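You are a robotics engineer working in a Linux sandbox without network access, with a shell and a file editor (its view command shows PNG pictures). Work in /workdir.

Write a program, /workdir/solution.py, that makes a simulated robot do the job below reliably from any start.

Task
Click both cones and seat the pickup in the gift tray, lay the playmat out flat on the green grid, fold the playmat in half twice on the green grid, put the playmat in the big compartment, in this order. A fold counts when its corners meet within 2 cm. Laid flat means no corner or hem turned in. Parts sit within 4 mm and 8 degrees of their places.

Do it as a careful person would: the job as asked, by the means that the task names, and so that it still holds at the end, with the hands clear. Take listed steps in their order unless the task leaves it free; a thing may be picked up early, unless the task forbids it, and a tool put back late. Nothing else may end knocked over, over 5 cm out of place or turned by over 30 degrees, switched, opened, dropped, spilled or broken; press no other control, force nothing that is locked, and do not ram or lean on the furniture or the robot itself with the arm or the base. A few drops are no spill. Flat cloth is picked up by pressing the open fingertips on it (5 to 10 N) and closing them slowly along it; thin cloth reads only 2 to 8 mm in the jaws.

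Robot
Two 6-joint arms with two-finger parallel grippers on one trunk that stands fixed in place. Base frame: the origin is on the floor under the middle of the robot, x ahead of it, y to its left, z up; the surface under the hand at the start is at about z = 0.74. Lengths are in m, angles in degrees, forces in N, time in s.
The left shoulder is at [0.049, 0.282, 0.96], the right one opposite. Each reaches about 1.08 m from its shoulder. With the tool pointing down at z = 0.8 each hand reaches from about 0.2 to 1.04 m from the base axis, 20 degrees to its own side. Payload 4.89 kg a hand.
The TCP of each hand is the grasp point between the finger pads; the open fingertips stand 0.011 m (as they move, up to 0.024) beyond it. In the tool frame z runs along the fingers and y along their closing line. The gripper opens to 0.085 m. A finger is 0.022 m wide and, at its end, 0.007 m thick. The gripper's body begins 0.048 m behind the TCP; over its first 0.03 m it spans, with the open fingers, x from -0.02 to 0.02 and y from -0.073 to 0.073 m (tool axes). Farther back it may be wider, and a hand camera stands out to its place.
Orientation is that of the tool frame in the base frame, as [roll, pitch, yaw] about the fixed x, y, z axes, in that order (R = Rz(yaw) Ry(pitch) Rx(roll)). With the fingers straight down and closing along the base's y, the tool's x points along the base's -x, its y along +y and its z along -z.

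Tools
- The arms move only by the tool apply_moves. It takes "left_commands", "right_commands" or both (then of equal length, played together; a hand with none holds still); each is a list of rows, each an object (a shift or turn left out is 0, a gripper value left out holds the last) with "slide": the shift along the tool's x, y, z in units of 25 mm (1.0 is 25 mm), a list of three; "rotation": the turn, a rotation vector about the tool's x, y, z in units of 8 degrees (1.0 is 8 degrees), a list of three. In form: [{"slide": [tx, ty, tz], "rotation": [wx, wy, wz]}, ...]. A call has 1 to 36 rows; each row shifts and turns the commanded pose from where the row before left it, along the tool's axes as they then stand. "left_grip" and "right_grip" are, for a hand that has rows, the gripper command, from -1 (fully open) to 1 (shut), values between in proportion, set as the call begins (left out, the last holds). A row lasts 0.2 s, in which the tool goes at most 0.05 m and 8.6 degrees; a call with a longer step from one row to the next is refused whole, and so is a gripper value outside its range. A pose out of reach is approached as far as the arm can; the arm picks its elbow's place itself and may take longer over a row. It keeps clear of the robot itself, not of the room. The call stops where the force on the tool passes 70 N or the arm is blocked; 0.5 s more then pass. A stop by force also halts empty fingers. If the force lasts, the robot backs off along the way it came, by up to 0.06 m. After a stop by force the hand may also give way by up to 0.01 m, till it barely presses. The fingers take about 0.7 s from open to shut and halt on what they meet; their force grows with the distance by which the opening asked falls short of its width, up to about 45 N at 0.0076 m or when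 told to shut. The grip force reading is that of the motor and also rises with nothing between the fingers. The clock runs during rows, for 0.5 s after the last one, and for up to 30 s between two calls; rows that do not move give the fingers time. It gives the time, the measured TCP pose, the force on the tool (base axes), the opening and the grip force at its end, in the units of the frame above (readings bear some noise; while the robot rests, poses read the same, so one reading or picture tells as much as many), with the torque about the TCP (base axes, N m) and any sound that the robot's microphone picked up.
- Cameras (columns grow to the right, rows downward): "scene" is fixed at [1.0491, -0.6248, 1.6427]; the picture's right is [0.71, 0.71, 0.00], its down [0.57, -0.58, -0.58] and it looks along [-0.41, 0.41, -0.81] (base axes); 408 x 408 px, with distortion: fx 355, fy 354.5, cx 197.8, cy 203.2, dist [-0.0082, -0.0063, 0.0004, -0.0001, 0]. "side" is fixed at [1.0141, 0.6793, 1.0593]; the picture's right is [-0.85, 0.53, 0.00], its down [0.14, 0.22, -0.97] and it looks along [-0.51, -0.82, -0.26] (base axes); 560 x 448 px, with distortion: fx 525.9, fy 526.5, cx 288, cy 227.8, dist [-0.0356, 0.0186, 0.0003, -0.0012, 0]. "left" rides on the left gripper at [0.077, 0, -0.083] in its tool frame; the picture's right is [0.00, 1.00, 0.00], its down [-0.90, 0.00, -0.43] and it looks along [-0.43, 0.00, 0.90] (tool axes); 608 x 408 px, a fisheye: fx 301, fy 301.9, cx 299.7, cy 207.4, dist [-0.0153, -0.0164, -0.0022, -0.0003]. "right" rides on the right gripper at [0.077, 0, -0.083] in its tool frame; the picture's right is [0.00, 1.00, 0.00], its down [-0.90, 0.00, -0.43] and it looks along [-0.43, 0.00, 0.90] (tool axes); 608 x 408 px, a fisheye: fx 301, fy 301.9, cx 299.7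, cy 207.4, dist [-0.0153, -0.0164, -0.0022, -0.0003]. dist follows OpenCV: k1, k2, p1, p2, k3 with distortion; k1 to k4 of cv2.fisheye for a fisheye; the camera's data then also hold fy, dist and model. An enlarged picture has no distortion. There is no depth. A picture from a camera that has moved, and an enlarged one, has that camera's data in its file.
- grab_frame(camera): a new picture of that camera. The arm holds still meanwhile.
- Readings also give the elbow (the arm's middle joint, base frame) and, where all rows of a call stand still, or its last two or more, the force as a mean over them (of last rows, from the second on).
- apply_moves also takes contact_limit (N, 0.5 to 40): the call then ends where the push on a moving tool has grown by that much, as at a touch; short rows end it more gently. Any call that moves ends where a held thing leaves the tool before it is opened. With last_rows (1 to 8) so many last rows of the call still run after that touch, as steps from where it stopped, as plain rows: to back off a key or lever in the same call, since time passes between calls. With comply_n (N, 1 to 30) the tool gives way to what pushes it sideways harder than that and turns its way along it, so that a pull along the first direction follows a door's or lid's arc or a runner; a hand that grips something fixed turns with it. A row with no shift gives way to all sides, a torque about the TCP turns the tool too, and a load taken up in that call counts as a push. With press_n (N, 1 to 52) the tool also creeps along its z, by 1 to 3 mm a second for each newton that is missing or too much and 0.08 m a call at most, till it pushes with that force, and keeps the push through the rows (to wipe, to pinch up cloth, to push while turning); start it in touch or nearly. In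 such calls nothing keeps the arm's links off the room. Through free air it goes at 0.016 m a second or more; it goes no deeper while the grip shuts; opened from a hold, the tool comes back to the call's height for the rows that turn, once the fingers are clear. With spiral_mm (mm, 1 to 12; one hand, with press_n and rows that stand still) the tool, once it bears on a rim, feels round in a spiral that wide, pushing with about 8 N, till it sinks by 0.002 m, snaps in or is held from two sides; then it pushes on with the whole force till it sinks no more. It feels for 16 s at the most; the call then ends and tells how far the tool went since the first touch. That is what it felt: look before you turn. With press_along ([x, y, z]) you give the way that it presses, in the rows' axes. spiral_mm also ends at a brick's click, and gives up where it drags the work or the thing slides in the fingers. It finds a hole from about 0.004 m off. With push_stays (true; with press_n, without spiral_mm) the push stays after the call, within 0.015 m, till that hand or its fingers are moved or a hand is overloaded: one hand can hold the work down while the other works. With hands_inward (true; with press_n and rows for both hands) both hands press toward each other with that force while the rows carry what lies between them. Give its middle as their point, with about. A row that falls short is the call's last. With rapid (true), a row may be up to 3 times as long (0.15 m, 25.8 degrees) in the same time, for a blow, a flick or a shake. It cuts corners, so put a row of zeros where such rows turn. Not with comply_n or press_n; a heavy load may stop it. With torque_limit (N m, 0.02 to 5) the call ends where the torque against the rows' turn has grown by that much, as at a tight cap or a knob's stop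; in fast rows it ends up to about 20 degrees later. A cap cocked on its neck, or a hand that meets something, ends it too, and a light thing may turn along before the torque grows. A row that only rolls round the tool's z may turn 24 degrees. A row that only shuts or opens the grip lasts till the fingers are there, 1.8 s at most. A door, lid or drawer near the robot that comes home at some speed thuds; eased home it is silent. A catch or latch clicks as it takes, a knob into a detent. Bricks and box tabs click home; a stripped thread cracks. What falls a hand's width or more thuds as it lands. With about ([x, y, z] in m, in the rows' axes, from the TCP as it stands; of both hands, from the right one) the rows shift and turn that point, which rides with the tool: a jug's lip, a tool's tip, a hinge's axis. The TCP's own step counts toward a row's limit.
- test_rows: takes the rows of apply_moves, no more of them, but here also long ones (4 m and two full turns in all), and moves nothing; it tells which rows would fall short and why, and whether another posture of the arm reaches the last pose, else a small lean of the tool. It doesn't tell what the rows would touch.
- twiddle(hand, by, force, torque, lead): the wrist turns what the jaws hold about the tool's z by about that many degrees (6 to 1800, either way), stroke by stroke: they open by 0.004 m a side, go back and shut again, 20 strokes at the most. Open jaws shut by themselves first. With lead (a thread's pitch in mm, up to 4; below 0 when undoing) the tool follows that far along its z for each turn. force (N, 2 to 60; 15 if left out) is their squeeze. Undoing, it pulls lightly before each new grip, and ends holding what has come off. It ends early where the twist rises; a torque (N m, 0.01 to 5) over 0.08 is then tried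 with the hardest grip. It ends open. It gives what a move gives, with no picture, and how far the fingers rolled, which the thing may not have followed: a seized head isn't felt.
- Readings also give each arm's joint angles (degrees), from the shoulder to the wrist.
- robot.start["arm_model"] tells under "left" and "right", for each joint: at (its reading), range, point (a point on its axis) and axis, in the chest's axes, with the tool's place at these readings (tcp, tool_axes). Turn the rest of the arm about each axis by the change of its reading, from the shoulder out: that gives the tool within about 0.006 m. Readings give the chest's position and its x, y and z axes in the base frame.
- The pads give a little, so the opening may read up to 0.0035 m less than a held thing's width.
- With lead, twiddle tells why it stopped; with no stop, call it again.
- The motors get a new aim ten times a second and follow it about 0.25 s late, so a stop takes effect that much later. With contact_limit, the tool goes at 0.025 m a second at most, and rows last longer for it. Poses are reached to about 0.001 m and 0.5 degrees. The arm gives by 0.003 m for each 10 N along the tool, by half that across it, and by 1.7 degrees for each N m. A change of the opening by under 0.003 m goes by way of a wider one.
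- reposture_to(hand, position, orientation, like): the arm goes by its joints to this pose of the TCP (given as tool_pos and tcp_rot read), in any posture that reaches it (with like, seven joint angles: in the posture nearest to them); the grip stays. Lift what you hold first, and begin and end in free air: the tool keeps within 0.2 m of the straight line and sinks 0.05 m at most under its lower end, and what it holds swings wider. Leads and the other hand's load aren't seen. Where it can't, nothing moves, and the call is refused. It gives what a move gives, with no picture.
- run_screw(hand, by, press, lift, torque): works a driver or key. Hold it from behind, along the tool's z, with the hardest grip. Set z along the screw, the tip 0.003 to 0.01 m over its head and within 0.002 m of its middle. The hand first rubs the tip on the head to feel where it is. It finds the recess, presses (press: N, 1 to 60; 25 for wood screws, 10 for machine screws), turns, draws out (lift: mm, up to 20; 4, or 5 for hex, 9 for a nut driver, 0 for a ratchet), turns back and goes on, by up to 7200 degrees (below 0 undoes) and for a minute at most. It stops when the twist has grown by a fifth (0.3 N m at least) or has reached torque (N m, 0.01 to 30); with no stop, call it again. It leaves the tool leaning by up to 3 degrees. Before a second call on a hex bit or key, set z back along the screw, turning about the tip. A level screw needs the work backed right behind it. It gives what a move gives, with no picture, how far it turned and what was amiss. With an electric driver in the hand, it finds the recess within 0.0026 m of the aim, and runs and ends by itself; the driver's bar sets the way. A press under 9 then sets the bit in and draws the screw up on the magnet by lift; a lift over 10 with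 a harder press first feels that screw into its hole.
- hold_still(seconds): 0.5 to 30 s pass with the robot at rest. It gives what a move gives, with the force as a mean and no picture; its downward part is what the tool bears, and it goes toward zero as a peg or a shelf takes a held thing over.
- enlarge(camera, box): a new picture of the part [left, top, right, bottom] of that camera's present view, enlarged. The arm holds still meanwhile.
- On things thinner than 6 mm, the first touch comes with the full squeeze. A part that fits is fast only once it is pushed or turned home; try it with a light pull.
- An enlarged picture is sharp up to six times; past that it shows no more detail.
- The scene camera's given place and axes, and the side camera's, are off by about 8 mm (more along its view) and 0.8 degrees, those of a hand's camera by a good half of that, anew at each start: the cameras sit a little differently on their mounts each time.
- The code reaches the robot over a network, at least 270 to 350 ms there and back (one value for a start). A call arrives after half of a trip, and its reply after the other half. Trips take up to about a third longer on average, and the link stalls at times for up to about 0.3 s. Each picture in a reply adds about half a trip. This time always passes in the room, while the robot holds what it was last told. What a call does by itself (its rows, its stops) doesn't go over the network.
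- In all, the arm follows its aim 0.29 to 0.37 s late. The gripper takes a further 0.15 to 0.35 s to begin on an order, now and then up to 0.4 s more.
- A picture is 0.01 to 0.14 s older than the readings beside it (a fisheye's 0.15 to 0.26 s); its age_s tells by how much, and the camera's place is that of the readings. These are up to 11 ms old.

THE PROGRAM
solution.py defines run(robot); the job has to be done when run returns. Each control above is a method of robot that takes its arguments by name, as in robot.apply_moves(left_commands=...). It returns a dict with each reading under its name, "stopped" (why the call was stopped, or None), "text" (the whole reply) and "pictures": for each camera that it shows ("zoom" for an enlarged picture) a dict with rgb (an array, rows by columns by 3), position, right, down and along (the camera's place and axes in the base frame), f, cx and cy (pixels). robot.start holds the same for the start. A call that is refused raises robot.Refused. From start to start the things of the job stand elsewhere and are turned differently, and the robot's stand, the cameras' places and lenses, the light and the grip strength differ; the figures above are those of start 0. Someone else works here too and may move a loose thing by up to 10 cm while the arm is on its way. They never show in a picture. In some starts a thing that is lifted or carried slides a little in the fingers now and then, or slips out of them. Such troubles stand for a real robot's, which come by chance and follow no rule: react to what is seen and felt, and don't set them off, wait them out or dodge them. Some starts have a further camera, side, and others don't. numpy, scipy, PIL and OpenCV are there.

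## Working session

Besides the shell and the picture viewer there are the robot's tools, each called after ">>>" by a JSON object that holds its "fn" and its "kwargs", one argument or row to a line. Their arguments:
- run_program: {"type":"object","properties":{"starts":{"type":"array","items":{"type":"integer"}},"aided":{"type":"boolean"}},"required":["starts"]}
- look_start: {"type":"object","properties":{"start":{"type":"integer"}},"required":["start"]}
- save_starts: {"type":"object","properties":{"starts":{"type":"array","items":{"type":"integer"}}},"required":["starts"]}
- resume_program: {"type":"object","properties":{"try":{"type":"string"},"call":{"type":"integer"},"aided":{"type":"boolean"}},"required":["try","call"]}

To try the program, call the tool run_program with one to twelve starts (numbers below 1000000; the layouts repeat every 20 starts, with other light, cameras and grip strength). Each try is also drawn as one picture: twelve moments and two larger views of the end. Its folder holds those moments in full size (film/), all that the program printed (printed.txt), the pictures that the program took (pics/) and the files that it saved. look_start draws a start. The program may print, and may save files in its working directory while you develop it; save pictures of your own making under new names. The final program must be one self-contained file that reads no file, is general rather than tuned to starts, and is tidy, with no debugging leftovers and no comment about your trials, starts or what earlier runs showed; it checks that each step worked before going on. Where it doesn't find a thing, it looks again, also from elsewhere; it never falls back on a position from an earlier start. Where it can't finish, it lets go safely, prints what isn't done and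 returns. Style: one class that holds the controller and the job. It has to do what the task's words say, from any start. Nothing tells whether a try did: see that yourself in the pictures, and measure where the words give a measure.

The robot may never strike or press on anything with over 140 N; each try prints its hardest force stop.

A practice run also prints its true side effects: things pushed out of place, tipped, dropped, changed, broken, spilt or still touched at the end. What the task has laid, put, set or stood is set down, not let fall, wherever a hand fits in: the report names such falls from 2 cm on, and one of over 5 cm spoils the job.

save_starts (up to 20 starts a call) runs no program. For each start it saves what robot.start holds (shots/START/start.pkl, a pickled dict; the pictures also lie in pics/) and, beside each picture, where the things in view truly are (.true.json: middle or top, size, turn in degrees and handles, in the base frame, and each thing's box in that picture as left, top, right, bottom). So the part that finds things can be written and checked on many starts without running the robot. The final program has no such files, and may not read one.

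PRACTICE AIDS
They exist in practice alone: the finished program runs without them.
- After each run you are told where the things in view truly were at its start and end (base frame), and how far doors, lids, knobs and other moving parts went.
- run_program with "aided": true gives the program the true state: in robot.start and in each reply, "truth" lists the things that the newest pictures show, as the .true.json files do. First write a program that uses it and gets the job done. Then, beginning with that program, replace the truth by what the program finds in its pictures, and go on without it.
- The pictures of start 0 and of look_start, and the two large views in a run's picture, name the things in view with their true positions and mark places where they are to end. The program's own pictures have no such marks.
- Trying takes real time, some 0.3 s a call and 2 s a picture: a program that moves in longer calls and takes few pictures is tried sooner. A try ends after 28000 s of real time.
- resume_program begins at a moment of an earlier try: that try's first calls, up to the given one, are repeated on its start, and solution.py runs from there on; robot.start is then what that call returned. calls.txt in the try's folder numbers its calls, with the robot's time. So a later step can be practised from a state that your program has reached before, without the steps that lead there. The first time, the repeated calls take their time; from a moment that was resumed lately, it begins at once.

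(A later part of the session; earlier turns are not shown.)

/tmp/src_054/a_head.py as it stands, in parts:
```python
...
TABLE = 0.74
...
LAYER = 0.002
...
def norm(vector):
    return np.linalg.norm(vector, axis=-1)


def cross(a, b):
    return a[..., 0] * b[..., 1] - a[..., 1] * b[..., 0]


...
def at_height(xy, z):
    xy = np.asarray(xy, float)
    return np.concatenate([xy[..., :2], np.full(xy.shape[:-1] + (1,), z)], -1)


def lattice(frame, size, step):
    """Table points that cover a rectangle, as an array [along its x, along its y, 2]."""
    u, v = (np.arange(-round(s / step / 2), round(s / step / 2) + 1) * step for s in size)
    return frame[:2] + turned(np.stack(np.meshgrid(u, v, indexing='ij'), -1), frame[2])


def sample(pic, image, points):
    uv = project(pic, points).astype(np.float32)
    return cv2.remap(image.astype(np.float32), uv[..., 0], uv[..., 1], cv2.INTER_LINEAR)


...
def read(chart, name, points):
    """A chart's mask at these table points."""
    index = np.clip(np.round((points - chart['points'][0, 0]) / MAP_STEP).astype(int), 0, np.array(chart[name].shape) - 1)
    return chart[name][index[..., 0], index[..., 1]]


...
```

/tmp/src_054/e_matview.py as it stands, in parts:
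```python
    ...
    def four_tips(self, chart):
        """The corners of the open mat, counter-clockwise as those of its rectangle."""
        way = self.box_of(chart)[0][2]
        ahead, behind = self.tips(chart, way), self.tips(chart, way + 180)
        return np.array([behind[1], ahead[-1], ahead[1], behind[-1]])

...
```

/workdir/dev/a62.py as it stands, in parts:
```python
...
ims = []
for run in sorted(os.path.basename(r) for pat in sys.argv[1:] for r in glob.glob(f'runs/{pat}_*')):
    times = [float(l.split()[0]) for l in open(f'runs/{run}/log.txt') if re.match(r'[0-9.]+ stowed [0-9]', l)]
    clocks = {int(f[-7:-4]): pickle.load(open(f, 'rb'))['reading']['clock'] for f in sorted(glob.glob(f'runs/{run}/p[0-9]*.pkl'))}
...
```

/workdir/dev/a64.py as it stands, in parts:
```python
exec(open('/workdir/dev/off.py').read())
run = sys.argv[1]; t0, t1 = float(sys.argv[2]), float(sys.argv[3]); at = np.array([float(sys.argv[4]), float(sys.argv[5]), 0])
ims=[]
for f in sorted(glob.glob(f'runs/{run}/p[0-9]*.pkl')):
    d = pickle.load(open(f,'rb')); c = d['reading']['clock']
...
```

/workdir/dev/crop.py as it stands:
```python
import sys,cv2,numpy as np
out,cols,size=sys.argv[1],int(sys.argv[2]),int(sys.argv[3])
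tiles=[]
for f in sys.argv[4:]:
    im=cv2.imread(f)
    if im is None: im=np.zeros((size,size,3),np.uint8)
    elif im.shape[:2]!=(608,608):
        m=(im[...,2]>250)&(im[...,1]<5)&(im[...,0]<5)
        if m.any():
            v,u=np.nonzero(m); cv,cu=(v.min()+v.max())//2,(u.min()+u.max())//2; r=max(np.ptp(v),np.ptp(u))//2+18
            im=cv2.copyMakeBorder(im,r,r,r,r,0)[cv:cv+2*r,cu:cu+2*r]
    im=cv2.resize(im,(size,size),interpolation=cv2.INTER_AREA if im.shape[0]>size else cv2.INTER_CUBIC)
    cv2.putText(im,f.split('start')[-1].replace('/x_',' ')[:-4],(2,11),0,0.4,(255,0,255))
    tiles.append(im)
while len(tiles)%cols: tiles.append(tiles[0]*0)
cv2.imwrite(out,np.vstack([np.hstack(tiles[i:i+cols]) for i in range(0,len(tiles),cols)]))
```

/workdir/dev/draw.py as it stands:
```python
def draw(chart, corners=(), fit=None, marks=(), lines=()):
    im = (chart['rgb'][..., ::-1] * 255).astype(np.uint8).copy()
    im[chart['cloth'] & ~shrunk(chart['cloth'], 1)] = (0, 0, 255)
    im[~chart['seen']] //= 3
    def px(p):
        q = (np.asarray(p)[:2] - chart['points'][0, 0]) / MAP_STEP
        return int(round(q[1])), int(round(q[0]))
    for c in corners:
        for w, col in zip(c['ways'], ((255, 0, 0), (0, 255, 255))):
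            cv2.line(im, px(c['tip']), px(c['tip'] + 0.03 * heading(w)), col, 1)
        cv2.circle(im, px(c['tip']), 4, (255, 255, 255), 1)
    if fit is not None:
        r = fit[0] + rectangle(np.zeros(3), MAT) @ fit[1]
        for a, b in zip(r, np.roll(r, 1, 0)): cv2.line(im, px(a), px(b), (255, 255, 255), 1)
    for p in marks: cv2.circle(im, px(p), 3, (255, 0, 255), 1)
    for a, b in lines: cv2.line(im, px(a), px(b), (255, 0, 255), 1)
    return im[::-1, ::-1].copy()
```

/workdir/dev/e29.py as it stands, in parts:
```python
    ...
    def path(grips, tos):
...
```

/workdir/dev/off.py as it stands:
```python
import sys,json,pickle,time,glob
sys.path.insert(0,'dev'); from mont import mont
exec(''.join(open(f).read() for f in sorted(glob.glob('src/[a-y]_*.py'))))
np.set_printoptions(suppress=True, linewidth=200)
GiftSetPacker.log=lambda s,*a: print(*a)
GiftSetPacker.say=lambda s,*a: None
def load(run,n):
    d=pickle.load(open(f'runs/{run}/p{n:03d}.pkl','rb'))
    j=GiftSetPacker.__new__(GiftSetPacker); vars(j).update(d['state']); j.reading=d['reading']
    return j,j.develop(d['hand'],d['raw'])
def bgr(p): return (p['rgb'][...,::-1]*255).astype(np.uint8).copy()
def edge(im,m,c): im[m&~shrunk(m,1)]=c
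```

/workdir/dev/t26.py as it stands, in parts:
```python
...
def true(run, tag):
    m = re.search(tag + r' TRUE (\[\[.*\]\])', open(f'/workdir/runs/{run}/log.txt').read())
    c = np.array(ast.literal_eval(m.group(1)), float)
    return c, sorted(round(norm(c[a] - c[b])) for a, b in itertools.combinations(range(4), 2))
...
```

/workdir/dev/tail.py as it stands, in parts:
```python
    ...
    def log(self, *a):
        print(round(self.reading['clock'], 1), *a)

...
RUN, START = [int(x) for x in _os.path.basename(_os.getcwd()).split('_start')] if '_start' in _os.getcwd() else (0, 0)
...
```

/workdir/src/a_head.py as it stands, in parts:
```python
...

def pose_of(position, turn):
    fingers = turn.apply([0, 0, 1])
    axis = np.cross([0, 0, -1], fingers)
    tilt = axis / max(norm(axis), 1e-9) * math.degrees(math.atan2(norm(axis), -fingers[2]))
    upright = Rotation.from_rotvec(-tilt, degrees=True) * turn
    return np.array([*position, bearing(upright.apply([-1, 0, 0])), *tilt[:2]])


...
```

View /workdir/view/v1.png

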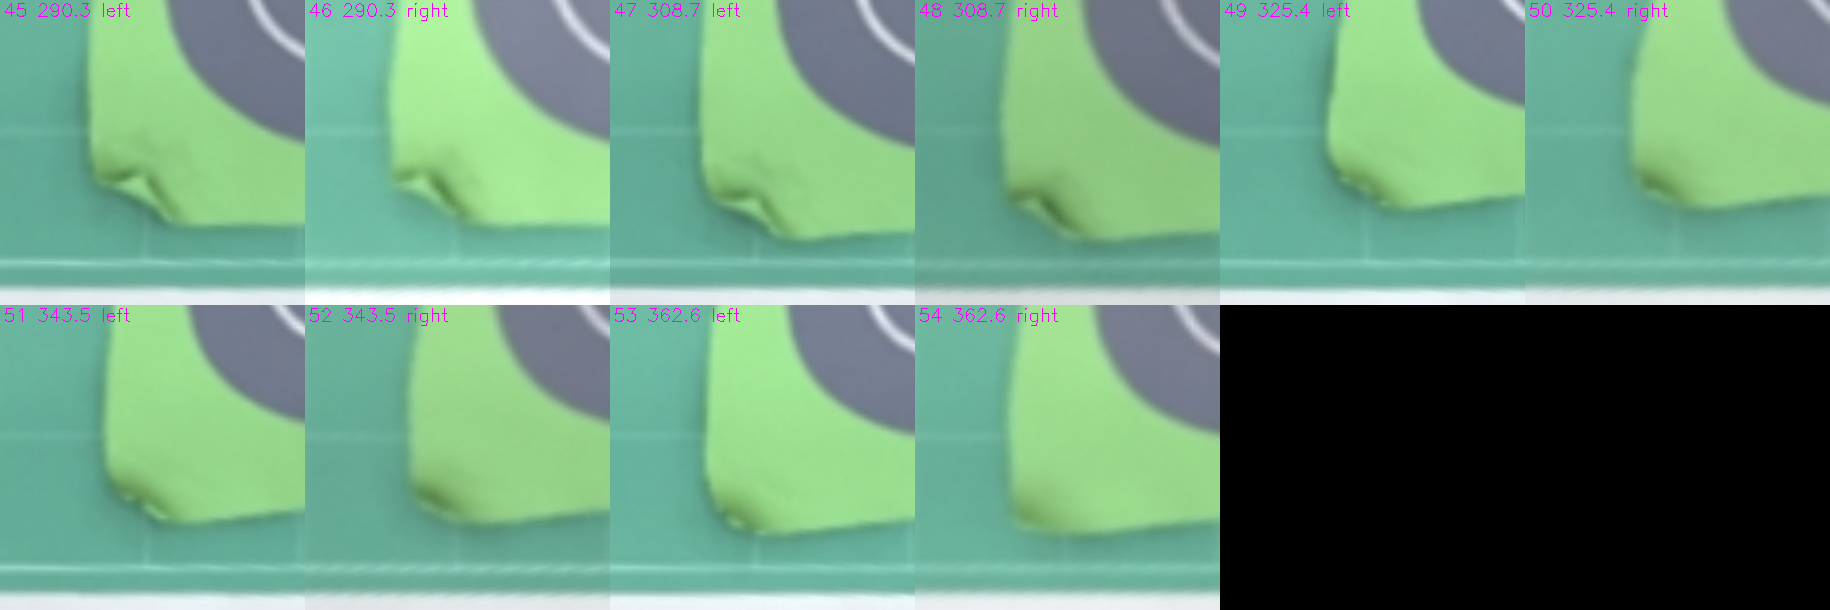

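```bash
cd /workdir && cat > dev/a65.py <<'EOF'
"""Corner measures of every scan of the open mat."""
exec(open('/workdir/dev/off.py').read())
import os, re
ims=[]
for run in sorted(os.path.basename(r) for pat in sys.argv[1:] for r in glob.glob(f'runs/{pat}_*')):
    lines = open(f'runs/{run}/log.txt').read().splitlines()
    times = [(float(l.split()[0]), l.split()[1]) for l in lines if re.match(r'[0-9.]+ (fold plan|smooth)', l)]
    files = sorted(glob.glob(f'runs/{run}/p[0-9]*.pkl'))
    clocks = {int(f[-7:-4]): pickle.load(open(f, 'rb'))['reading']['clock'] for f in files}
    for t, what in times:
        ns = [k for k, c in clocks.items() if abs(c - t) < 0.06]
        if len(ns) != 2: continue
        loaded = [load(run, n) for n in ns]
        j = loaded[-1][0]
        chart = j.chart([p for _, p in loaded], TABLE + LAYER)
        tips = j.four_tips(chart); rim = chart['rim']
        blunt = []
        for tip in tips:
            k = norm(rim - tip).argmin()
            lines_ = []
            for sense in (1, -1):
                hem = rim[(k + sense * np.arange(20, 55)) % len(rim)]
                c = hem.mean(0); d = np.linalg.svd(hem - c)[2][0]
                lines_.append((c, d))
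            (c1, d1), (c2, d2) = lines_
            x = c1 + d1 * cross(c2 - c1, d2) / cross(d1, d2)
            blunt.append(norm(rim - x).min() * (1 if cv2.pointPolygonTest(rim.astype(np.float32), tuple(x), False) < 0 else -1))
        print(run, t, what, (read(chart, 'border', tips) * 1000).round(), (np.array(blunt) * 1000).round(1), flush=True)
        if what == 'fold':
            row = []
            for tip in tips:
                points = lattice(np.r_[tip, 0], (0.05, 0.05), 0.0006)
                pic = min((p for _, p in loaded), key=lambda p: norm(p['position'][:2] - tip))
                row.append((np.clip(sample(pic, pic['rgb'], at_height(points, TABLE + LAYER)),0,1)[::-1, ::-1, ::-1] * 255).astype(np.uint8))
            im = np.hstack(row).copy(); cv2.putText(im, f'{run[9:]} {t}', (3, 12), 0, 0.45, (255, 0, 255)); ims.append(cv2.copyMakeBorder(im, 0, 4, 0, 8, 0))
while len(ims) % 5: ims.append(ims[0] * 0)
cv2.imwrite('view/v1.png', np.vstack([np.hstack(ims[k:k + 5]) for k in range(0, len(ims), 5)]))
EOF
time python3 dev/a65.py 052 054; grep -c "START OVER" runs/05[24]_*/log.txt | grep -v ":0"
```

```text
052_start200 266.2 fold [59. 55. 63. 59.] [3.  4.9 4.4 4.1]
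052_start201 282.2 fold [60. 58. 63. 58.] [1.5 5.4 4.2 3.6]
052_start202 262.6 fold [59. 57. 63. 57.] [2.7 6.3 5.1 7.1]
052_start202 812.3 fold [57. 64. 59. 59.] [6.7 7.2 7.4 2.9]
052_start203 294.6 smooth [59. 56. 60. 37.] [ 4.3  4.7 11.4  4.3]
052_start203 448.4 smooth [58. 58. 60. 34.] [5.9 3.8 6.1 5.6]
052_start203 587.6 smooth [59. 57. 65. 34.] [5.3 5.5 3.5 6.9]
052_start203 745.5 smooth [59. 56. 65. 35.] [4.1 7.  5.  5.6]
052_start203 859.9 smooth [60. 58. 64. 51.] [ 2.6  8.3  5.5 15.7]
052_start203 909.3 fold [59. 58. 63. 56.] [ 4.1  8.7  5.1 10.2]
052_start204 284.0 fold [60. 57. 63. 59.] [2.1 4.8 4.1 4.7]
052_start205 296.4 fold [59. 58. 63. 58.] [2.5 5.9 5.6 5.6]
052_start206 255.5 fold [58. 59. 63. 56.] [2.5 6.1 5.7 8.7]
052_start207 275.2 fold [59. 57. 63. 59.] [3.  4.7 4.3 4.8]
052_start208 372.8 smooth [57. 61. 66. 49.] [ 2.1  6.3  4.4 10.2]
052_start208 426.2 fold [58. 60. 65. 49.] [ 2.1  6.   4.9 13.6]
052_start209 266.3 fold [61. 56. 57. 57.] [ 3.   4.1 -0.8  3.3]
052_start210 257.4 fold [59. 56. 59. 59.] [2.8 5.4 3.5 4.3]
052_start211 293.6 fold [61. 59. 64. 59.] [2.2 5.5 6.6 5.4]
052_start211 668.0 fold [61. 60. 65. 61.] [3.5 5.6 2.5 4.5]
054_start212 262.5 fold [60. 59. 65. 59.] [1.6 5.2 3.3 5.7]
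054_start213 252.1 fold [58. 57. 64. 57.] [3.6 6.2 3.3 6.7]
054_start214 325.9 fold [60. 58. 63. 59.] [4.1 6.2 5.6 5.2]
054_start215 281.7 fold [59. 60. 60. 57.] [ 2.9  3.9 -0.2  4.2]
054_start216 279.0 fold [58. 58. 66. 58.] [4.2 6.2 6.4 6.5]
054_start217 261.6 fold [61. 58. 62. 58.] [2.6 6.5 6.1 7.3]
054_start218 299.6 smooth [60. 59. 63. 52.] [ 4.   8.   7.1 13.9]
054_start218 352.5 fold [57. 59. 63. 55.] [ 4.4  5.3  7.5 10.2]
054_start219 343.5 smooth [60. 58. 64. 50.] [ 1.7  5.   5.4 14.8]
054_start219 362.6 fold [59. 58. 64. 53.] [ 1.3  6.1  5.5 11.8]
054_start220 261.6 fold [58. 58. 63. 59.] [3.3 4.  6.1 3.7]
054_start220 920.4 fold [57. 56. 57. 57.] [7.  0.4 7.6 3.3]
054_start221 269.7 fold [59. 59. 64. 59.] [3.2 3.8 5.4 6.4]
054_start222 265.6 fold [58. 58. 63. 58.] [3.3 6.9 6.3 6. ]
054_start223 328.9 fold [60. 59. 64. 59.] [4.1 6.3 5.2 8.1]
runs/052_start202/log.txt:1
runs/052_start208/log.txt:1
runs/052_start210/log.txt:1
runs/052_start211/log.txt:2
runs/054_start218/log.txt:1
runs/054_start220/log.txt:1
real	0m19.786s
user	0m12.270s
sys	0m2.596s
```

View /workdir/view/v1.png

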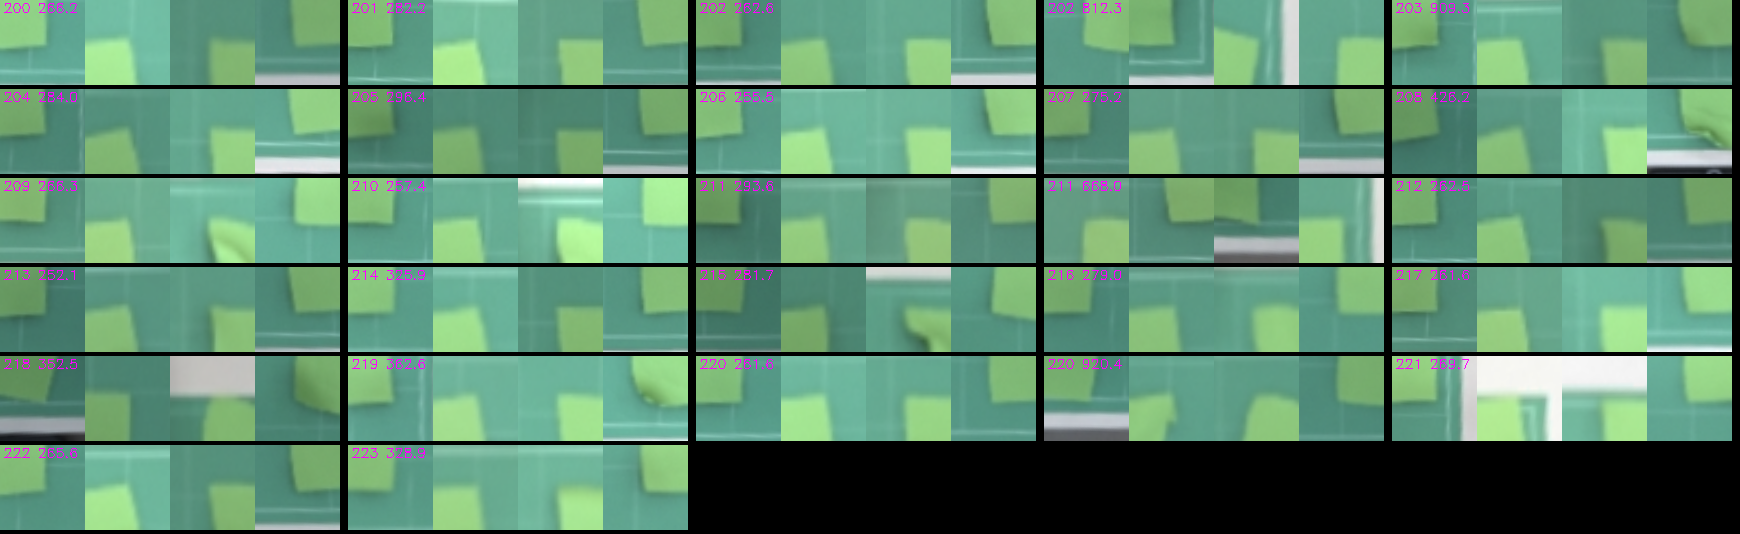

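```bash
cd /workdir && python3 dev/crop.py view/v2.png 6 300 runs/052_start203/x_0[1-6]*.png runs/052_start208/x_0[1-6]*.png runs/054_start218/x_0[1-6]*.png runs/054_start219/x_0[1-3]*.png runs/054_start223/x_0[1-3]*.png runs/054_start212/x_0[1-3]*.png runs/054_start217/x_0[1-3]*.png; for r in 052_start203 052_start208 054_start218 054_start219 054_start223; do echo == $r; grep -E "heap|towed|spread plan|rub |tauten|smooth|stretched" runs/$r/log.txt | head -16 | cut -c1-170; done
```

```text
== 052_start203
142.7 heap (array([0.83405644, 0.33176374, 8.47113228]), True)
155.2 heap left [0.8412, 0.2697, 0.7856, 95.4997, 0.4077, -0.0612] F [0.0, 1.6, 0.4] w 0.0029 gf 4.7 []
160.7 towed left [0.5294, -0.0271, 0.7836, 0.6002, 0.1021, -0.1989] F [-0.1, -0.4, -0.1] w 0.0023 gf 4.4 []
166.9 spread plan 0.99 27 0 (np.False_, -0.011, np.float64(141.987163957639)) {-1: array([0.797, 0.012]), 1: array([0.695, 0.185])}
166.9 rub [[[0.821, 0.018], [0.862, -0.033]], [[0.727, 0.205], [0.737, 0.211]]] {'left': array([27.,  0.,  0.]), 'right': array([27.,  0.,  0.])}
184.2 spread plan 0.76 28 0 (np.False_, -0.011, np.float64(126.17147124267939)) {-1: array([ 0.831, -0.03 ]), 1: array([0.714, 0.177])}
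210.0 stretched 0.12
231.5 tauten 0.035 0 3 0.017
231.5 rub [[[0.542, -0.156], [0.542, -0.176]], [[0.548, 0.072], [0.549, 0.095]]] {'left': array([-2.,  0.,  0.]), 'right': array([-2.,  0.,  0.])}
247.4 tauten 0.033 0 3 0.022
247.4 rub [[[0.542, -0.163], [0.542, -0.181]], [[0.547, 0.067], [0.547, 0.09]]] {'left': array([-1.,  0.,  0.]), 'right': array([-1.,  0.,  0.])}
262.8 tauten 0.033 0 3 0.025
262.8 rub [[[0.543, -0.167], [0.543, -0.184]], [[0.546, 0.063], [0.546, 0.087]]] {'left': array([-1.,  0.,  0.]), 'right': array([-1.,  0.,  0.])}
279.1 tauten 0.034 0 3 0.029
279.1 rub [[[0.545, -0.174], [0.545, -0.191]], [[0.544, 0.055], [0.544, 0.08]]] {'left': array([0., 0., 0.]), 'right': array([0., 0., 0.])}
294.6 smooth [0.519 0.066]
== 052_start208
190.8 heap (array([ 0.81943786,  0.23151848, 10.00798321]), True)
203.7 heap left [0.8236, 0.1671, 0.7846, 96.9001, 0.0873, 0.1113] F [0.4, 1.2, 0.0] w 0.0035 gf 9.7 []
209.7 towed left [0.4212, -0.1292, 0.7825, 0.0998, -0.0997, -0.2002] F [-0.2, 0.4, -0.7] w 0.003 gf 8.9 []
216.5 spread plan 0.53 22 0 (np.False_, -0.011, np.float64(145.42219621671387)) {-1: array([ 0.691, -0.114]), 1: array([0.626, 0.022])}
216.5 rub [[[0.714, -0.108], [0.767, -0.204]], [[0.656, 0.043], [0.665, 0.052]]] {'left': array([21.,  0.,  0.]), 'right': array([21.,  0.,  0.])}
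235.4 spread plan 0.18 21 0 (np.False_, -0.011, np.float64(143.25334810532257)) {-1: array([ 0.733, -0.191]), 1: array([0.645, 0.021])}
262.7 stretched 0.119
285.4 spread plan 0.36 -196 -180 (np.False_, -0.011, np.float64(131.92339684923053)) {-1: array([0.526, 0.008]), 1: array([ 0.468, -0.219])}
312.9 stretched 0.118
334.0 tauten 0.034 1 3 0.036
334.0 rub [[[0.719, -0.2], [0.735, -0.209]], [[0.402, -0.015], [0.374, 0.001]]] {'left': array([-120.,    0.,    0.]), 'right': array([60.,  0.,  0.])}
354.0 tauten 0.02 2 3 -0.013
354.0 rub [[[0.676, 0.042], [0.693, 0.044]], [[0.387, -0.003], [0.375, -0.004]]] {'left': array([-81.,   0.,   0.]), 'right': array([99.,  0.,  0.])}
372.8 tauten 0.015 0 3 -0.005
372.8 smooth [0.362 0.011]
391.3 tauten 0.034 2 3 0.009
== 054_start218
139.4 heap (array([ 0.71881992,  0.18245509, 17.02050781]), True)
149.6 heap left [0.7365, 0.119, 0.7833, 104.2999, 0.1216, -0.0722] F [0.0, 1.3, 0.0] w 0.0094 gf 29.6 []
155.4 towed left [0.3765, -0.1309, 0.7815, -0.0, -0.1, 0.0] F [1.4, 0.0, 0.7] w 0.0031 gf 30.1 []
161.8 spread plan 0.34 31 0 (np.False_, -0.011, np.float64(204.45818445965512)) {-1: array([ 0.644, -0.085]), 1: array([0.578, 0.024])}
161.8 rub [[[0.666, -0.074], [0.737, -0.171]], [[0.596, 0.051], [0.6, 0.068]]] {'left': array([29.,  0.,  0.]), 'right': array([29.,  0.,  0.])}
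182.2 spread plan 0.26 30 0 (np.False_, -0.011, np.float64(125.40342888345262)) {-1: array([ 0.692, -0.146]), 1: array([0.577, 0.038])}
182.2 rub [[[0.721, -0.134], [0.755, -0.168]], [[0.602, 0.077], [0.612, 0.083]]] {'left': array([29.,  0.,  0.]), 'right': array([29.,  0.,  0.])}
199.8 spread plan 0.24 29 0 (np.False_, -0.011, np.float64(126.20403278860266)) {-1: array([ 0.699, -0.147]), 1: array([0.587, 0.041])}
225.8 stretched 0.11
249.1 tauten 0.04 2 3 0.014
249.1 rub [[[0.687, 0.008], [0.709, 0.008]], [[0.414, 0.005], [0.387, 0.004]]] {'left': array([-89.,   0.,   0.]), 'right': array([91.,  0.,  0.])}
267.2 tauten 0.034 0 3 0.025
267.2 rub [[[0.386, -0.24], [0.386, -0.257]], [[0.391, -0.01], [0.391, 0.015]]] {'left': array([-1.,  0.,  0.]), 'right': array([-1.,  0.,  0.])}
283.2 tauten 0.044 1 3 0.044
283.2 rub [[[0.642, -0.211], [0.656, -0.226]], [[0.407, 0.058], [0.381, 0.088]]] {'left': array([41.,  0.,  0.]), 'right': array([41.,  0.,  0.])}
299.6 tauten 0.016 2 3 -0.008
== 054_start219
201.2 heap (array([  0.88443708,   0.20285179, -23.02549744]), True)
213.3 heap left [0.855, 0.1436, 0.7874, 63.9003, -0.3134, 0.0422] F [0.4, 0.2, 0.6] w 0.0042 gf 11.9 []
219.0 towed left [0.5239, -0.1308, 0.7871, 0.3, 0.0, 0.0] F [1.2, 0.2, 0.7] w 0.0034 gf 11.2 []
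226.0 spread plan 0.49 30 0 (np.False_, -0.011, np.float64(206.99219582684918)) {-1: array([ 0.796, -0.076]), 1: array([0.737, 0.028])}
226.0 rub [[[0.818, -0.065], [0.892, -0.17]], [[0.756, 0.043], [0.753, 0.072]]] {'left': array([30., -9., -5.]), 'right': array([30.,  9.,  5.])}
245.9 spread plan 0.4 28 0 (np.False_, -0.011, np.float64(121.69640950133268)) {-1: array([ 0.859, -0.17 ]), 1: array([0.747, 0.045])}
267.7 stretched 0.12
290.3 tauten 0.02 2 3 0.02
290.3 rub [[[0.839, 0.004], [0.85, 0.005]], [[0.547, -0.016], [0.529, -0.017]]] {'left': array([-86.,   0.,   0.]), 'right': array([94.,  0.,  0.])}
308.7 tauten 0.015 1 3 0.02
308.7 rub [[[0.849, -0.249], [0.861, -0.258]], [[0.542, -0.016], [0.528, -0.006]]] {'left': array([53.,  0.,  0.]), 'right': array([53.,  0.,  0.])}
325.4 tauten 0.025 2 3 -0.01
325.4 rub [[[0.836, -0.009], [0.855, -0.008]], [[0.548, -0.023], [0.533, -0.024]]] {'left': array([-87.,   0.,   0.]), 'right': array([93.,  0.,  0.])}
343.5 tauten 0.011 0 1 -0.002
343.5 smooth [ 0.523 -0.005]
362.6 tauten 0.015 0 1 -0.006
== 054_start223
216.1 heap (array([0.83372998, 0.33188999, 8.13008785]), True)
228.8 heap left [0.8405, 0.2678, 0.7854, 95.1, -0.0089, 0.0996] F [-0.8, 0.8, 0.6] w 0.0037 gf 4.3 []
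234.4 towed left [0.5257, -0.0291, 0.7838, -0.1, 0.0002, 0.1] F [1.0, -0.6, 0.0] w 0.0037 gf 4.3 []
241.1 spread plan 0.28 33 0 (np.False_, -0.011, np.float64(110.39112119460341)) {-1: array([0.795, 0.028]), 1: array([0.716, 0.151])}
241.1 rub [[[0.817, 0.039], [0.894, -0.057]], [[0.734, 0.169], [0.744, 0.176]]] {'left': array([33.,  0.,  0.]), 'right': array([33.,  0.,  0.])}
261.2 spread plan 0.39 32 0 (np.False_, -0.011, np.float64(114.05614510091326)) {-1: array([ 0.864, -0.058]), 1: array([0.736, 0.147])}
288.6 stretched 0.121
312.8 tauten 0.013 2 3 0.013
312.8 rub [[[0.851, -0.146], [0.859, -0.154]], [[0.555, 0.108], [0.543, 0.119]]] {'left': array([49.,  0.,  0.]), 'right': array([49.,  0.,  0.])}
328.9 tauten 0.009 2 3 -0.007
371.9 rub [[[0.569, -0.092], [0.506, -0.092]], [[0.562, 0.038], [0.506, 0.038]]] {'left': array([  3., -10.,  -0.]), 'right': array([ 3., 10.,  0.])}
STATE stowed call 250 clock 524.2 wall 907
531.5 stowed 3093 [0.158 0.17 ] -0.015
```

View /workdir/view/v2.png

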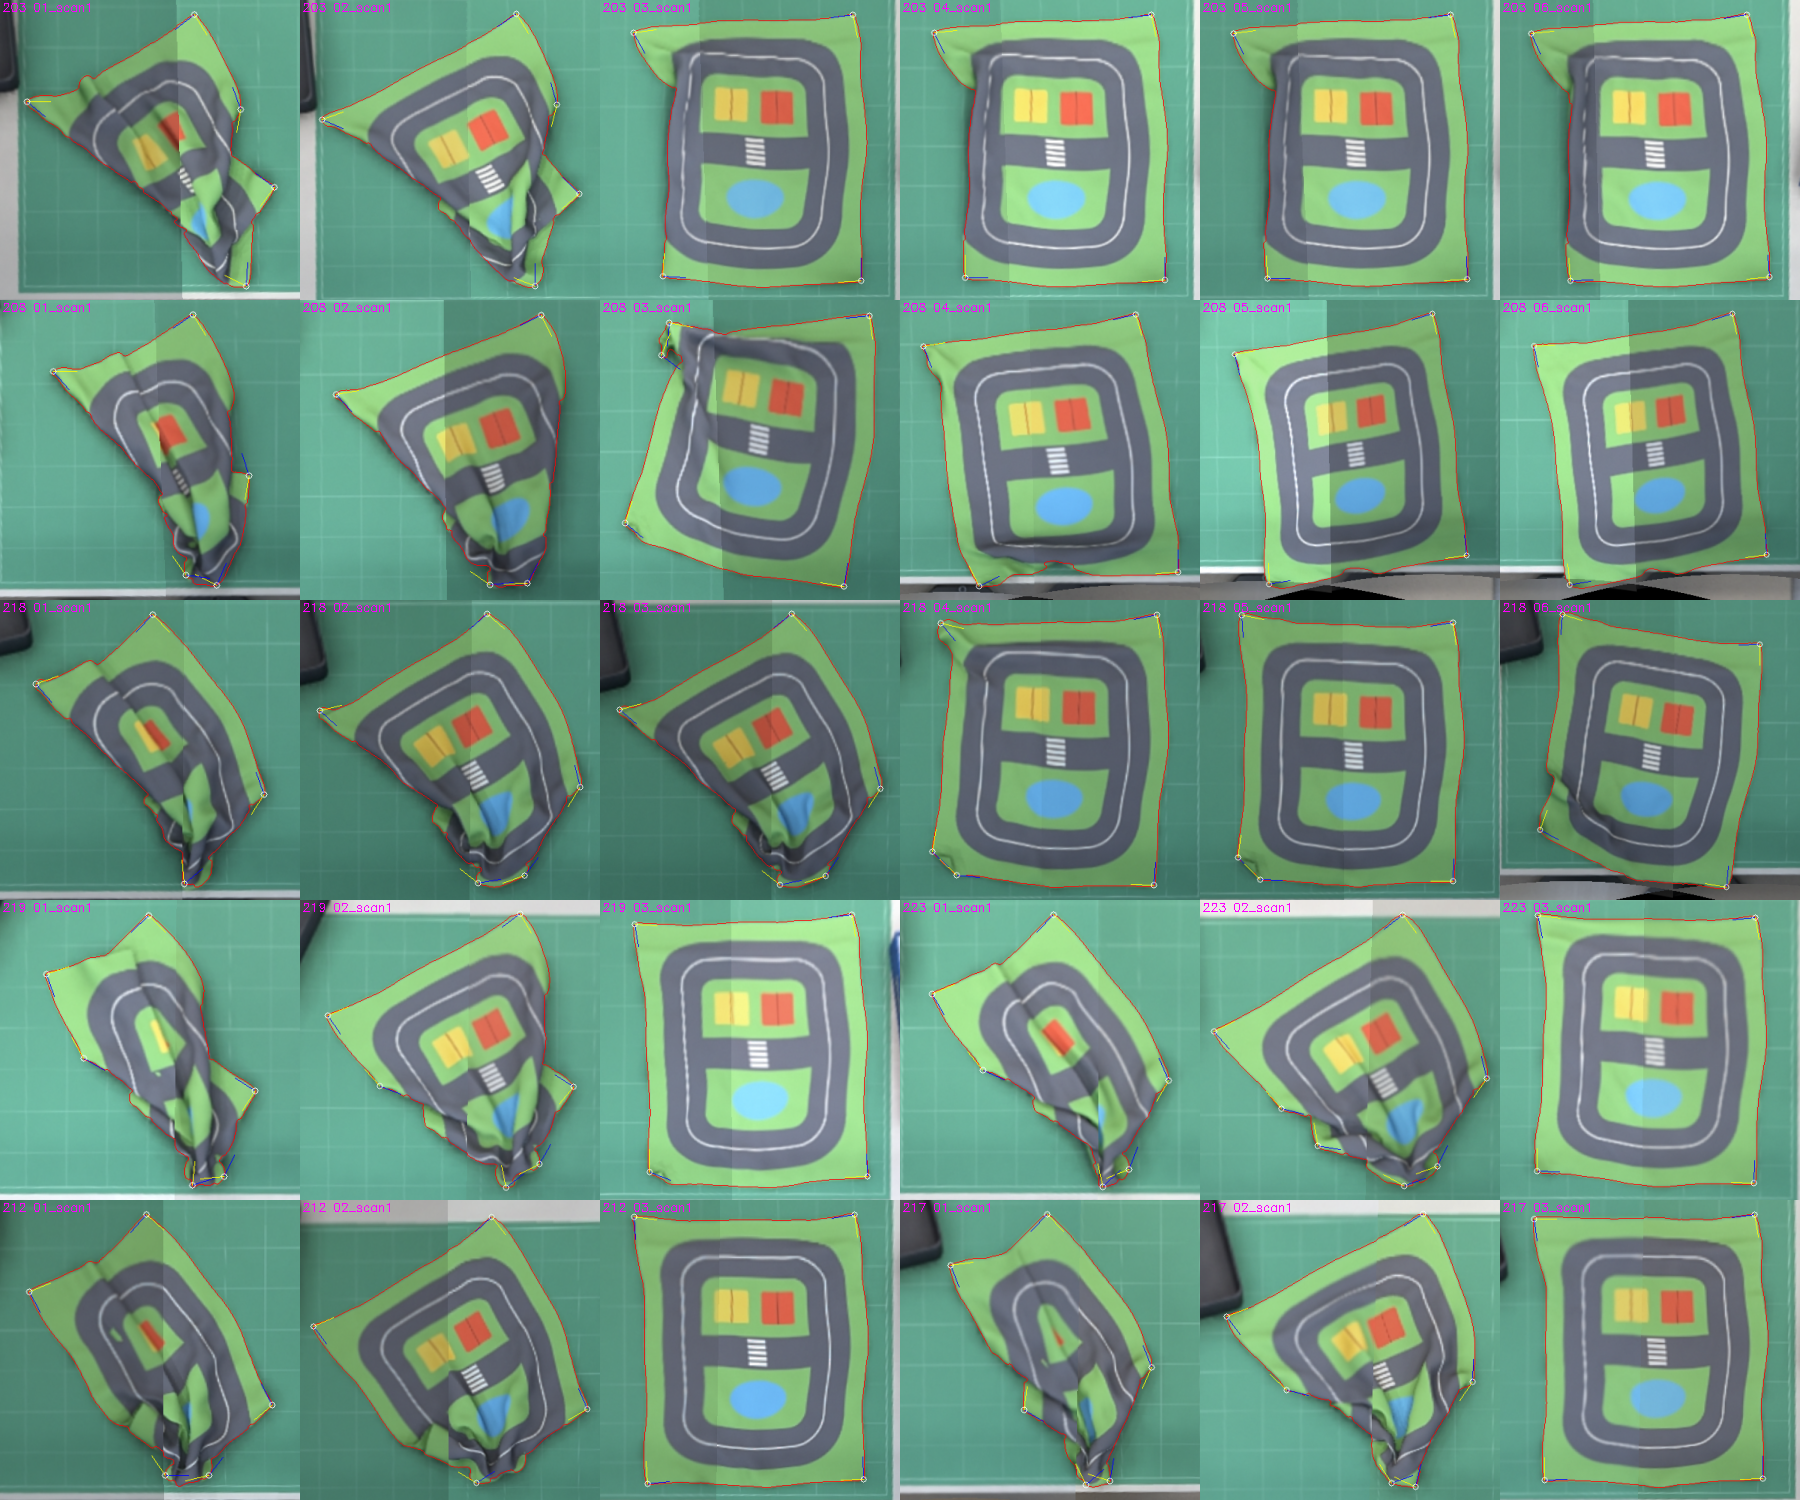

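```bash
cd /workdir && ls shots/100 shots/100/pics | head -30; python3 - <<'EOF'
import json,glob,numpy as np
for s in range(100,120):
    f=glob.glob(f'shots/{s}/pics/*scene.true.json')+glob.glob(f'shots/{s}/*scene.true.json')
    d=json.load(open(f[0]))
    things=d if isinstance(d,list) else d.get('things',d)
    for t in things:
        if 'playmat' in str(t.get('name','')):
            print(s,{k:v for k,v in t.items() if k not in('box',)})
    if s>103: break
EOF
cat dev/e45.py; cat dev/build.sh; ls dev | tr '\n' ' '; grep -n "def \|^[A-Z_]* =" dev/dev*.py 2>/dev/null | head -40
```

```text
shots/100:
pics
start.pkl

shots/100/pics:
000_left.json
000_left.png
000_left.true.json
000_right.json
000_right.png
000_right.true.json
000_scene.json
000_scene.png
000_scene.true.json
000_side.json
000_side.png
000_side.true.json
100 {'name': 'playmat', 'centre': [0.842, 0.239, 0.76], 'corners': [[0.752, 0.178, 0.775], [0.908, 0.14, 0.775], [0.938, 0.299, 0.748], [0.79, 0.345, 0.745]], 'top_z': 0.789, 'own_corners': [[0.79, 0.345, 0.745], [0.774, 0.167, 0.746], [0.895, 0.133, 0.778], [0.919, 0.321, 0.745]], 'lies_open': 0.29}
101 {'name': 'playmat', 'centre': [0.842, 0.22, 0.76], 'corners': [[0.747, 0.166, 0.775], [0.899, 0.115, 0.775], [0.943, 0.271, 0.748], [0.8, 0.33, 0.745]], 'top_z': 0.789, 'own_corners': [[0.8, 0.33, 0.745], [0.768, 0.154, 0.746], [0.886, 0.109, 0.778], [0.925, 0.294, 0.745]], 'lies_open': 0.29}
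102 {'name': 'playmat', 'centre': [0.832, 0.215, 0.76], 'corners': [[0.763, 0.311, 0.745], [0.754, 0.139, 0.775], [0.913, 0.128, 0.775], [0.916, 0.29, 0.748]], 'top_z': 0.789, 'own_corners': [[0.763, 0.311, 0.745], [0.776, 0.133, 0.746], [0.902, 0.119, 0.778], [0.894, 0.308, 0.745]], 'lies_open': 0.29}
103 {'name': 'playmat', 'centre': [0.834, 0.337, 0.76], 'corners': [[0.754, 0.424, 0.745], [0.765, 0.253, 0.775], [0.925, 0.259, 0.775], [0.909, 0.421, 0.748]], 'top_z': 0.789, 'own_corners': [[0.754, 0.424, 0.745], [0.788, 0.249, 0.746], [0.914, 0.249, 0.778], [0.885, 0.436, 0.745]], 'lies_open': 0.29}
104 {'name': 'playmat', 'centre': [0.78, 0.327, 0.76], 'corners': [[0.709, 0.421, 0.745], [0.703, 0.249, 0.775], [0.864, 0.241, 0.775], [0.863, 0.403, 0.748]], 'top_z': 0.789, 'own_corners': [[0.709, 0.421, 0.745], [0.726, 0.243, 0.746], [0.852, 0.232, 0.778], [0.84, 0.421, 0.745]], 'lies_open': 0.29}
PEEK = False
@logged
def run(robot):
    j = restored(robot, 52, 'flat')
    j.lays = 1
    doubled = j.fold_once()
    quartered = doubled and j.fold_again(doubled)
    j.log('RESULT', bool(doubled), bool(quartered), quartered and j.stow(quartered))
    truth(j, 'end')
    j.retrieve()
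    j.scan()
#!/bin/bash
cd /workdir; cat src/[a-y]_*.py dev/tail.py dev/draw.py "$@" > solution.py; python3 -m py_compile solution.py
a40.py a41.py a42.py a43.py a50.py a51.py a52.py a53.py a60.py a61.py a62.py a63.py a64.py a65.py a_head_047.txt b_motion_047.txt base.py build.sh cam0.py crop.py draw.py e1.py e10.py e11.py e12.py e13.py e14.py e15.py e16.py e17.py e18.py e19.py e2.py e20.py e21.py e22.py e23.py e24.py e25.py e26.py e27.py e28.py e29.py e3.py e30.py e31.py e32.py e33.py e34.py e35.py e36.py e37.py e38.py e39.py e4.py e40.py e41.py e42.py e43.py e44.py e45.py e5.py e6.py e7.py e8.py e9.py e_matview_047.txt edge.py f_mat_038.txt f_mat_039.txt f_mat_040.txt f_mat_041.txt f_mat_047.txt f_mat_old.txt final.py geo.py lint.py mkstate.py mock.py mont.py off.py show.sh states.py summ.py summ2.py t1.py t10.py t11.py t12.py t13.py t14.py t15.py t16.py t17.py t19.py t2.py t20.py t21.py t22.py t23.py t24.py t25.py t26.py t27.py t28.py t29.py t3.py t30.py t31.py t32.py t33.py t4.py t5.py t50.py t51.py t6.py t7.py t8.py t9.py tail.py tail_047.txt 
```

```bash
cd /workdir && cat src/b_motion.py
```

```text
class GiftSetPacker:
    """The controller of both arms and their cameras, and the job that they do."""

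    def __init__(self, robot):
        self.robot = robot
        self.reading = robot.start
        self.mount = {hand: np.zeros(6) for hand in HANDS}
        self.gain = {hand: np.ones(3) for hand in HANDS}
        self.camera = {}
        chest = np.array(robot.start['chest position'])
        self.base = {hand: chest + robot.start['arm_model'][hand]['point'][0] for hand in HANDS}
        self.aim = {hand: self.measured(hand) for hand in HANDS}
        self.slipped = False
        self.grid = None
        self.tray = None
        self.loose = {}
        self.seated = []
        self.room = None
        self.clutter = None
        self.lays = 0

    # ------------------------------------------------------------------ arms

    def measured(self, hand):
        turn = Rotation.from_euler('xyz', self.reading[hand + '_tcp_rot'], degrees=True)
        now = pose_of(self.reading[hand + '_tool_pos'], turn)
        now[3] = self.easiest_yaw(hand, now) + wrap(now[3] - self.easiest_yaw(hand, now))
        return now

    def width(self, hand):
        return self.reading[hand + '_gripper_width']

    def wrist(self, hand, p):
        """Where the wrist's middle joint is at this pose, and the level direction of the arm's plane."""
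        fingers = attitude(p).apply([0, 0, 1])
        flange = p[:3] - 0.242 * fingers
        span = flange - self.base[hand]
        ahead = np.append(heading(bearing(span) + SIDE[hand] * math.degrees(math.asin(min(0.134 / norm(span[:2]), 1)))), 0)
        link = np.cross(fingers, [-ahead[1], ahead[0], 0])
        return flange - 0.1 * link / norm(link), ahead

    def slack(self, hand, p):
        """How much farther the arm could stretch at this pose (below 0: out of reach)."""
        joint, ahead = self.wrist(hand, p)
        span = joint - self.base[hand]
        return 0.812 - math.hypot(span @ ahead, span[2])

    def easiest_yaw(self, hand, p):
        return bearing(p[:2] - self.base[hand][:2]) + 10 * SIDE[hand]

    def can_turn(self, hand, p):
        return abs(p[3] - self.easiest_yaw(hand, p)) < 160

    def eased(self, hand, p):
        """The pose with the fingers leaning, about their tips, away from the arm's base as far as the reach needs."""
        for lean in range(0, 41, 2):
            eased = leaning(p, bearing(p[:2] - self.base[hand][:2]), lean)
            if self.slack(hand, eased) > 0.012:
                break
        return eased

    def within_reach(self, hand, p):
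        """The pose drawn toward the arm's base as far as the reach needs."""
        p = p.copy()
        while self.slack(hand, p) < 0.01:
            p[:2] += 0.02 * (self.base[hand][:2] - p[:2])
        return p

    def clearance(self, poses):
        """The gap between the two hands and wrists at these poses (hand -> pose)."""
        balls = []
        for hand, p in poses.items():
            middles, radii = gripper_balls(p)
            joint, ahead = self.wrist(hand, p)
            outward = SIDE[hand] * np.array([-ahead[1], ahead[0], 0])
            links = [(joint + middles[-2]) / 2, joint - 0.02 * outward, joint + 0.04 * outward, joint + 0.1 * outward]
            balls.append((np.vstack([middles, links]), np.append(radii, [0.043] * 4)))
        (a, r), (b, s) = balls
        return (norm(a[:, None] - b) - r[:, None] - s).min()

    def margin(self, steps):
        """The least room, in reach and between the hands, over a list of poses (hand -> pose); below 0 they can't be taken."""
        room = [self.slack(hand, p) if self.can_turn(hand, p) else -1 for step in steps for hand, p in step.items()]
        return min(room + [self.clearance(step) for step in steps if len(step) == 2])

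    def rows(self, hand, path):
        """The rows that take a hand from its present aim through these poses."""
        return [{'slide': (attitude(a).inv().apply(b[:3] - a[:3]) / 0.025).tolist(),
                 'rotation': ((attitude(a).inv() * attitude(b)).as_rotvec(degrees=True) / 8).round(9).tolist()}
                for a, b in zip([self.aim[hand], *path], path)]

    def reachable(self, steps):
        """Whether the arms can go through a list of poses (hand -> pose) without meeting the robot itself."""
        commands = {hand + '_commands': self.rows(hand, [step[hand] for step in steps]) for hand in steps[0]}
        return self.margin(steps) > 0 and 'fall short' not in self.robot.test_rows(**commands)['text']

    def send(self, paths, grips=None, **options):
        """Plays one call: paths holds for each hand the poses at which its rows end."""
        for hand, path in paths.items():
            options[hand + '_commands'] = self.rows(hand, path)
            if grips and hand in grips:
                options[hand + '_grip'] = float(np.clip(1 - 2 * grips[hand] / OPEN, -1, 1))
        self.reading = self.robot.apply_moves(**options)
        arrived = not self.reading['stopped']
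        self.slipped = not arrived and 'left the tool' in self.reading['stopped']
        if self.slipped:
            self.log('SLIP', self.reading['stopped'])
            self.reading = dict(self.robot.hold_still(seconds=0.8), stopped=self.reading['stopped'])
        for hand, path in paths.items():
            now = self.measured(hand)
            lost = self.reading['stopped'] or 'press_n' in options or norm(now[:3] - path[-1][:3]) > 0.025
            self.aim[hand] = now if lost else path[-1]
            arrived = arrived and not lost
            if lost and not self.reading['stopped'] and 'press_n' not in options: self.say('SHORT %s' % path[-1].round(3), hand)
        return arrived

    def move(self, routes, speed=0.22, grips=None, settle=0, **options):
        """Takes the hands together through their waypoints (routes: hand -> poses); tells whether they got there."""
        paths = {hand: [] for hand in routes}
        here = {hand: self.aim[hand] for hand in routes}
        for leg in zip(*routes.values()):
            goal = dict(zip(routes, leg))
            change = [goal[hand] - here[hand] for hand in routes]
            count = max(math.ceil(max(norm(d[:3]) / (0.2 * speed), (abs(d[3]) + norm(d[4:])) / 8.4, 1e-6)) for d in change)
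            for hand in routes:
                paths[hand] += list(np.linspace(here[hand], goal[hand], count + 1)[1:])
            here = goal
        paths = {hand: path + path[-1:] * settle for hand, path in paths.items()}
        for first in range(0, len(next(iter(paths.values()))), 36):
            if not self.send({hand: path[first:first + 36] for hand, path in paths.items()}, grips, **options):
                return False
            grips = None
        if settle >= 2:
            self.aim.update({hand: self.measured(hand) for hand in routes})
        return True

    def follow(self, steps, **options):
        """Takes the hands through a list of poses (hand -> pose)."""
        return self.move({hand: [step[hand] for step in steps] for hand in steps[0]}, **options)

    def go(self, hand, *route, grip=None, **options):
        return self.move({hand: route}, grips=None if grip is None else {hand: grip}, **options)

    def home_in(self, hand, goal):
        """A short, exact move: goes on till the measured place is within half a millimetre of the goal."""
        for _ in range(3):
            self.go(hand, goal, speed=0.06, settle=2)
            if norm(self.measured(hand)[:2] - goal[:2]) < 0.0005:
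                break

    def heard(self, sound):
        return any(line.startswith('heard') and sound in line for line in self.reading['text'].splitlines())

    def raised(self, hand, by):
        return self.aim[hand] + [0, 0, by, 0, 0, 0]

    def rest(self, hands, rows=1, grip=None, **options):
        grips = None if grip is None else dict.fromkeys(hands, grip)
        return self.send({hand: [self.aim[hand]] * rows for hand in hands}, grips, **options)

    def route(self, hand, goal, height=TRAVEL):
        """Waypoints to a goal: up to a safe height, across and down."""
        up, over = self.aim[hand].copy(), goal.copy()
        up[2], over[2] = max(up[2], height), max(over[2], height)
        return [up, over, goal]

    def travel(self, goals, height=TRAVEL, **options):
        """Takes hands over all things to their goals (hand -> pose); a lone hand first has the other make way."""
        if len(goals) == 1:
            self.make_way(*next(iter(goals.items())))
        for _ in range(3):
            if self.move({hand: self.route(hand, goal, height) for hand, goal in goals.items()}, **options) or self.slipped:
                return
        require(False, 'an arm could not get where it had to go')

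    def parking(self, hand):
        return pose((0.42, 0.50 * SIDE[hand]), TABLE + 0.28)

    def make_way(self, hand, goal):
        other = 'left' if hand == 'right' else 'right'
        farthest = min(SIDE[hand] * goal[1], SIDE[hand] * self.aim[hand][1])
        if SIDE[hand] * self.aim[other][1] > farthest - 0.36:
            aside = self.parking(other)
            aside[1] = SIDE[other] * max(0.50, 0.38 - farthest)
            self.go(other, *self.route(other, aside))

    def feel_down(self, hand, depth, force=3.0, speed=0.02):
        """Lowers the hand by depth at the most; tells whether it touched something on the way."""
        self.go(hand, self.raised(hand, -depth), speed=speed, contact_limit=force)
        return bool(self.reading['stopped'])

    # --------------------------------------------------------------- cameras

    def mounted(self, pic, mount):
        """The picture with its camera's place corrected by a shift and turn in the camera's own axes."""
        return dict(pic, position=pic['given_position'] + pic['given_axes'] @ mount[:3],
                    axes=pic['given_axes'] @ Rotation.from_rotvec(mount[3:]).as_matrix())

    def develop(self, hand, raw):
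        rgb = np.clip(raw['rgb'] * (self.gain[hand] / 255), 0, 1).astype(np.float32)
        rgb = np.where(raw['rgb'] > 252, rgb.max(-1, keepdims=True), rgb)
        fisheye = raw.get('model') == 'fisheye'
        pic = {'hand': hand, 'rgb': rgb,
               'hsv': cv2.cvtColor(cv2.GaussianBlur(rgb, (0, 0), 0.7), cv2.COLOR_RGB2HSV),
               'given_position': np.array(raw['position'], float),
               'given_axes': Rotation.from_matrix(np.stack([raw['right'], raw['down'], raw['along']], 1)).as_matrix(),
               'focus': np.array([raw['f'], raw.get('fy', raw['f'])]), 'centre': np.array([raw['cx'], raw['cy']]),
               'dist': np.array(raw['dist']) if fisheye else None}
        pic = self.mounted(pic, self.mount[hand])
        pic['hidden'] = self.hidden(hand, pic)
        return pic

    def hidden(self, hand, pic):
        """The pixels in which the gripper, or the edge of the view, may hide something."""
        mask = np.ones(pic['rgb'].shape[:2], bool)
        mask[2:-2, 2:-2] = False
        if pic['dist'] is not None:
            v, u = np.indices(mask.shape)
            mask[np.hypot(u - pic['centre'][0], v - pic['centre'][1]) > 0.96 * pic['focus'][0]] = True
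        now = self.measured(hand)
        for piece in gripper_blocks(self.width(hand)):
            points = np.vstack([piece + (other - piece) * share for other in piece for share in (0, 0.25, 0.5)])
            mask |= silhouette(pic, now[:3] + attitude(now).apply(points))
        return grown(mask, 4)

    def look(self, hand):
        return self.develop(hand, self.robot.grab_frame(camera=hand)['pictures'][hand])

    def zoom(self, hand, point, radius):
        """An enlarged picture of what lies within radius of a point."""
        now, view = self.measured(hand), self.mounted(self.camera[hand], self.mount[hand])
        view.update(position=now[:3] + attitude(now).apply(view['position']), axes=attitude(now).as_matrix() @ view['axes'])
        half = float(np.clip(view['focus'][0] * radius / norm(point - view['position']), 40, 170))
        u, v = np.clip(project(view, point), half, view['size'] - half)
        reply = self.robot.enlarge(camera=hand, box=[int(u - half), int(v - half), int(u + half), int(v + half)])
        return self.develop(hand, reply['pictures']['zoom'])

    def set_up_cameras(self):
        """Notes how each camera rides on its hand, and sets its colour gains so that the table top comes out grey."""
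        table = at_height(lattice(np.array([0.75, 0, 0]), (0.5, 1.6), 0.005), TABLE)
        for hand in HANDS:
            pic = self.develop(hand, self.robot.start['pictures'][hand])
            rgb = sample(pic, pic['rgb'], table)[sample(pic, pic['hidden'], table) == 0]
            white = np.median(rgb[rgb.min(1) >= np.percentile(rgb.min(1), 75)], 0)
            self.gain[hand] = white.min() / white
            back = attitude(self.aim[hand]).inv()
            self.camera[hand] = {'given_position': back.apply(pic['given_position'] - self.aim[hand][:3]),
                                 'given_axes': back.as_matrix() @ pic['given_axes'], 'size': np.array(pic['rgb'].shape[1::-1]),
                                 **{key: pic[key] for key in ('focus', 'centre', 'dist')}}
        return [self.develop(hand, self.robot.start['pictures'][hand]) for hand in HANDS]
```

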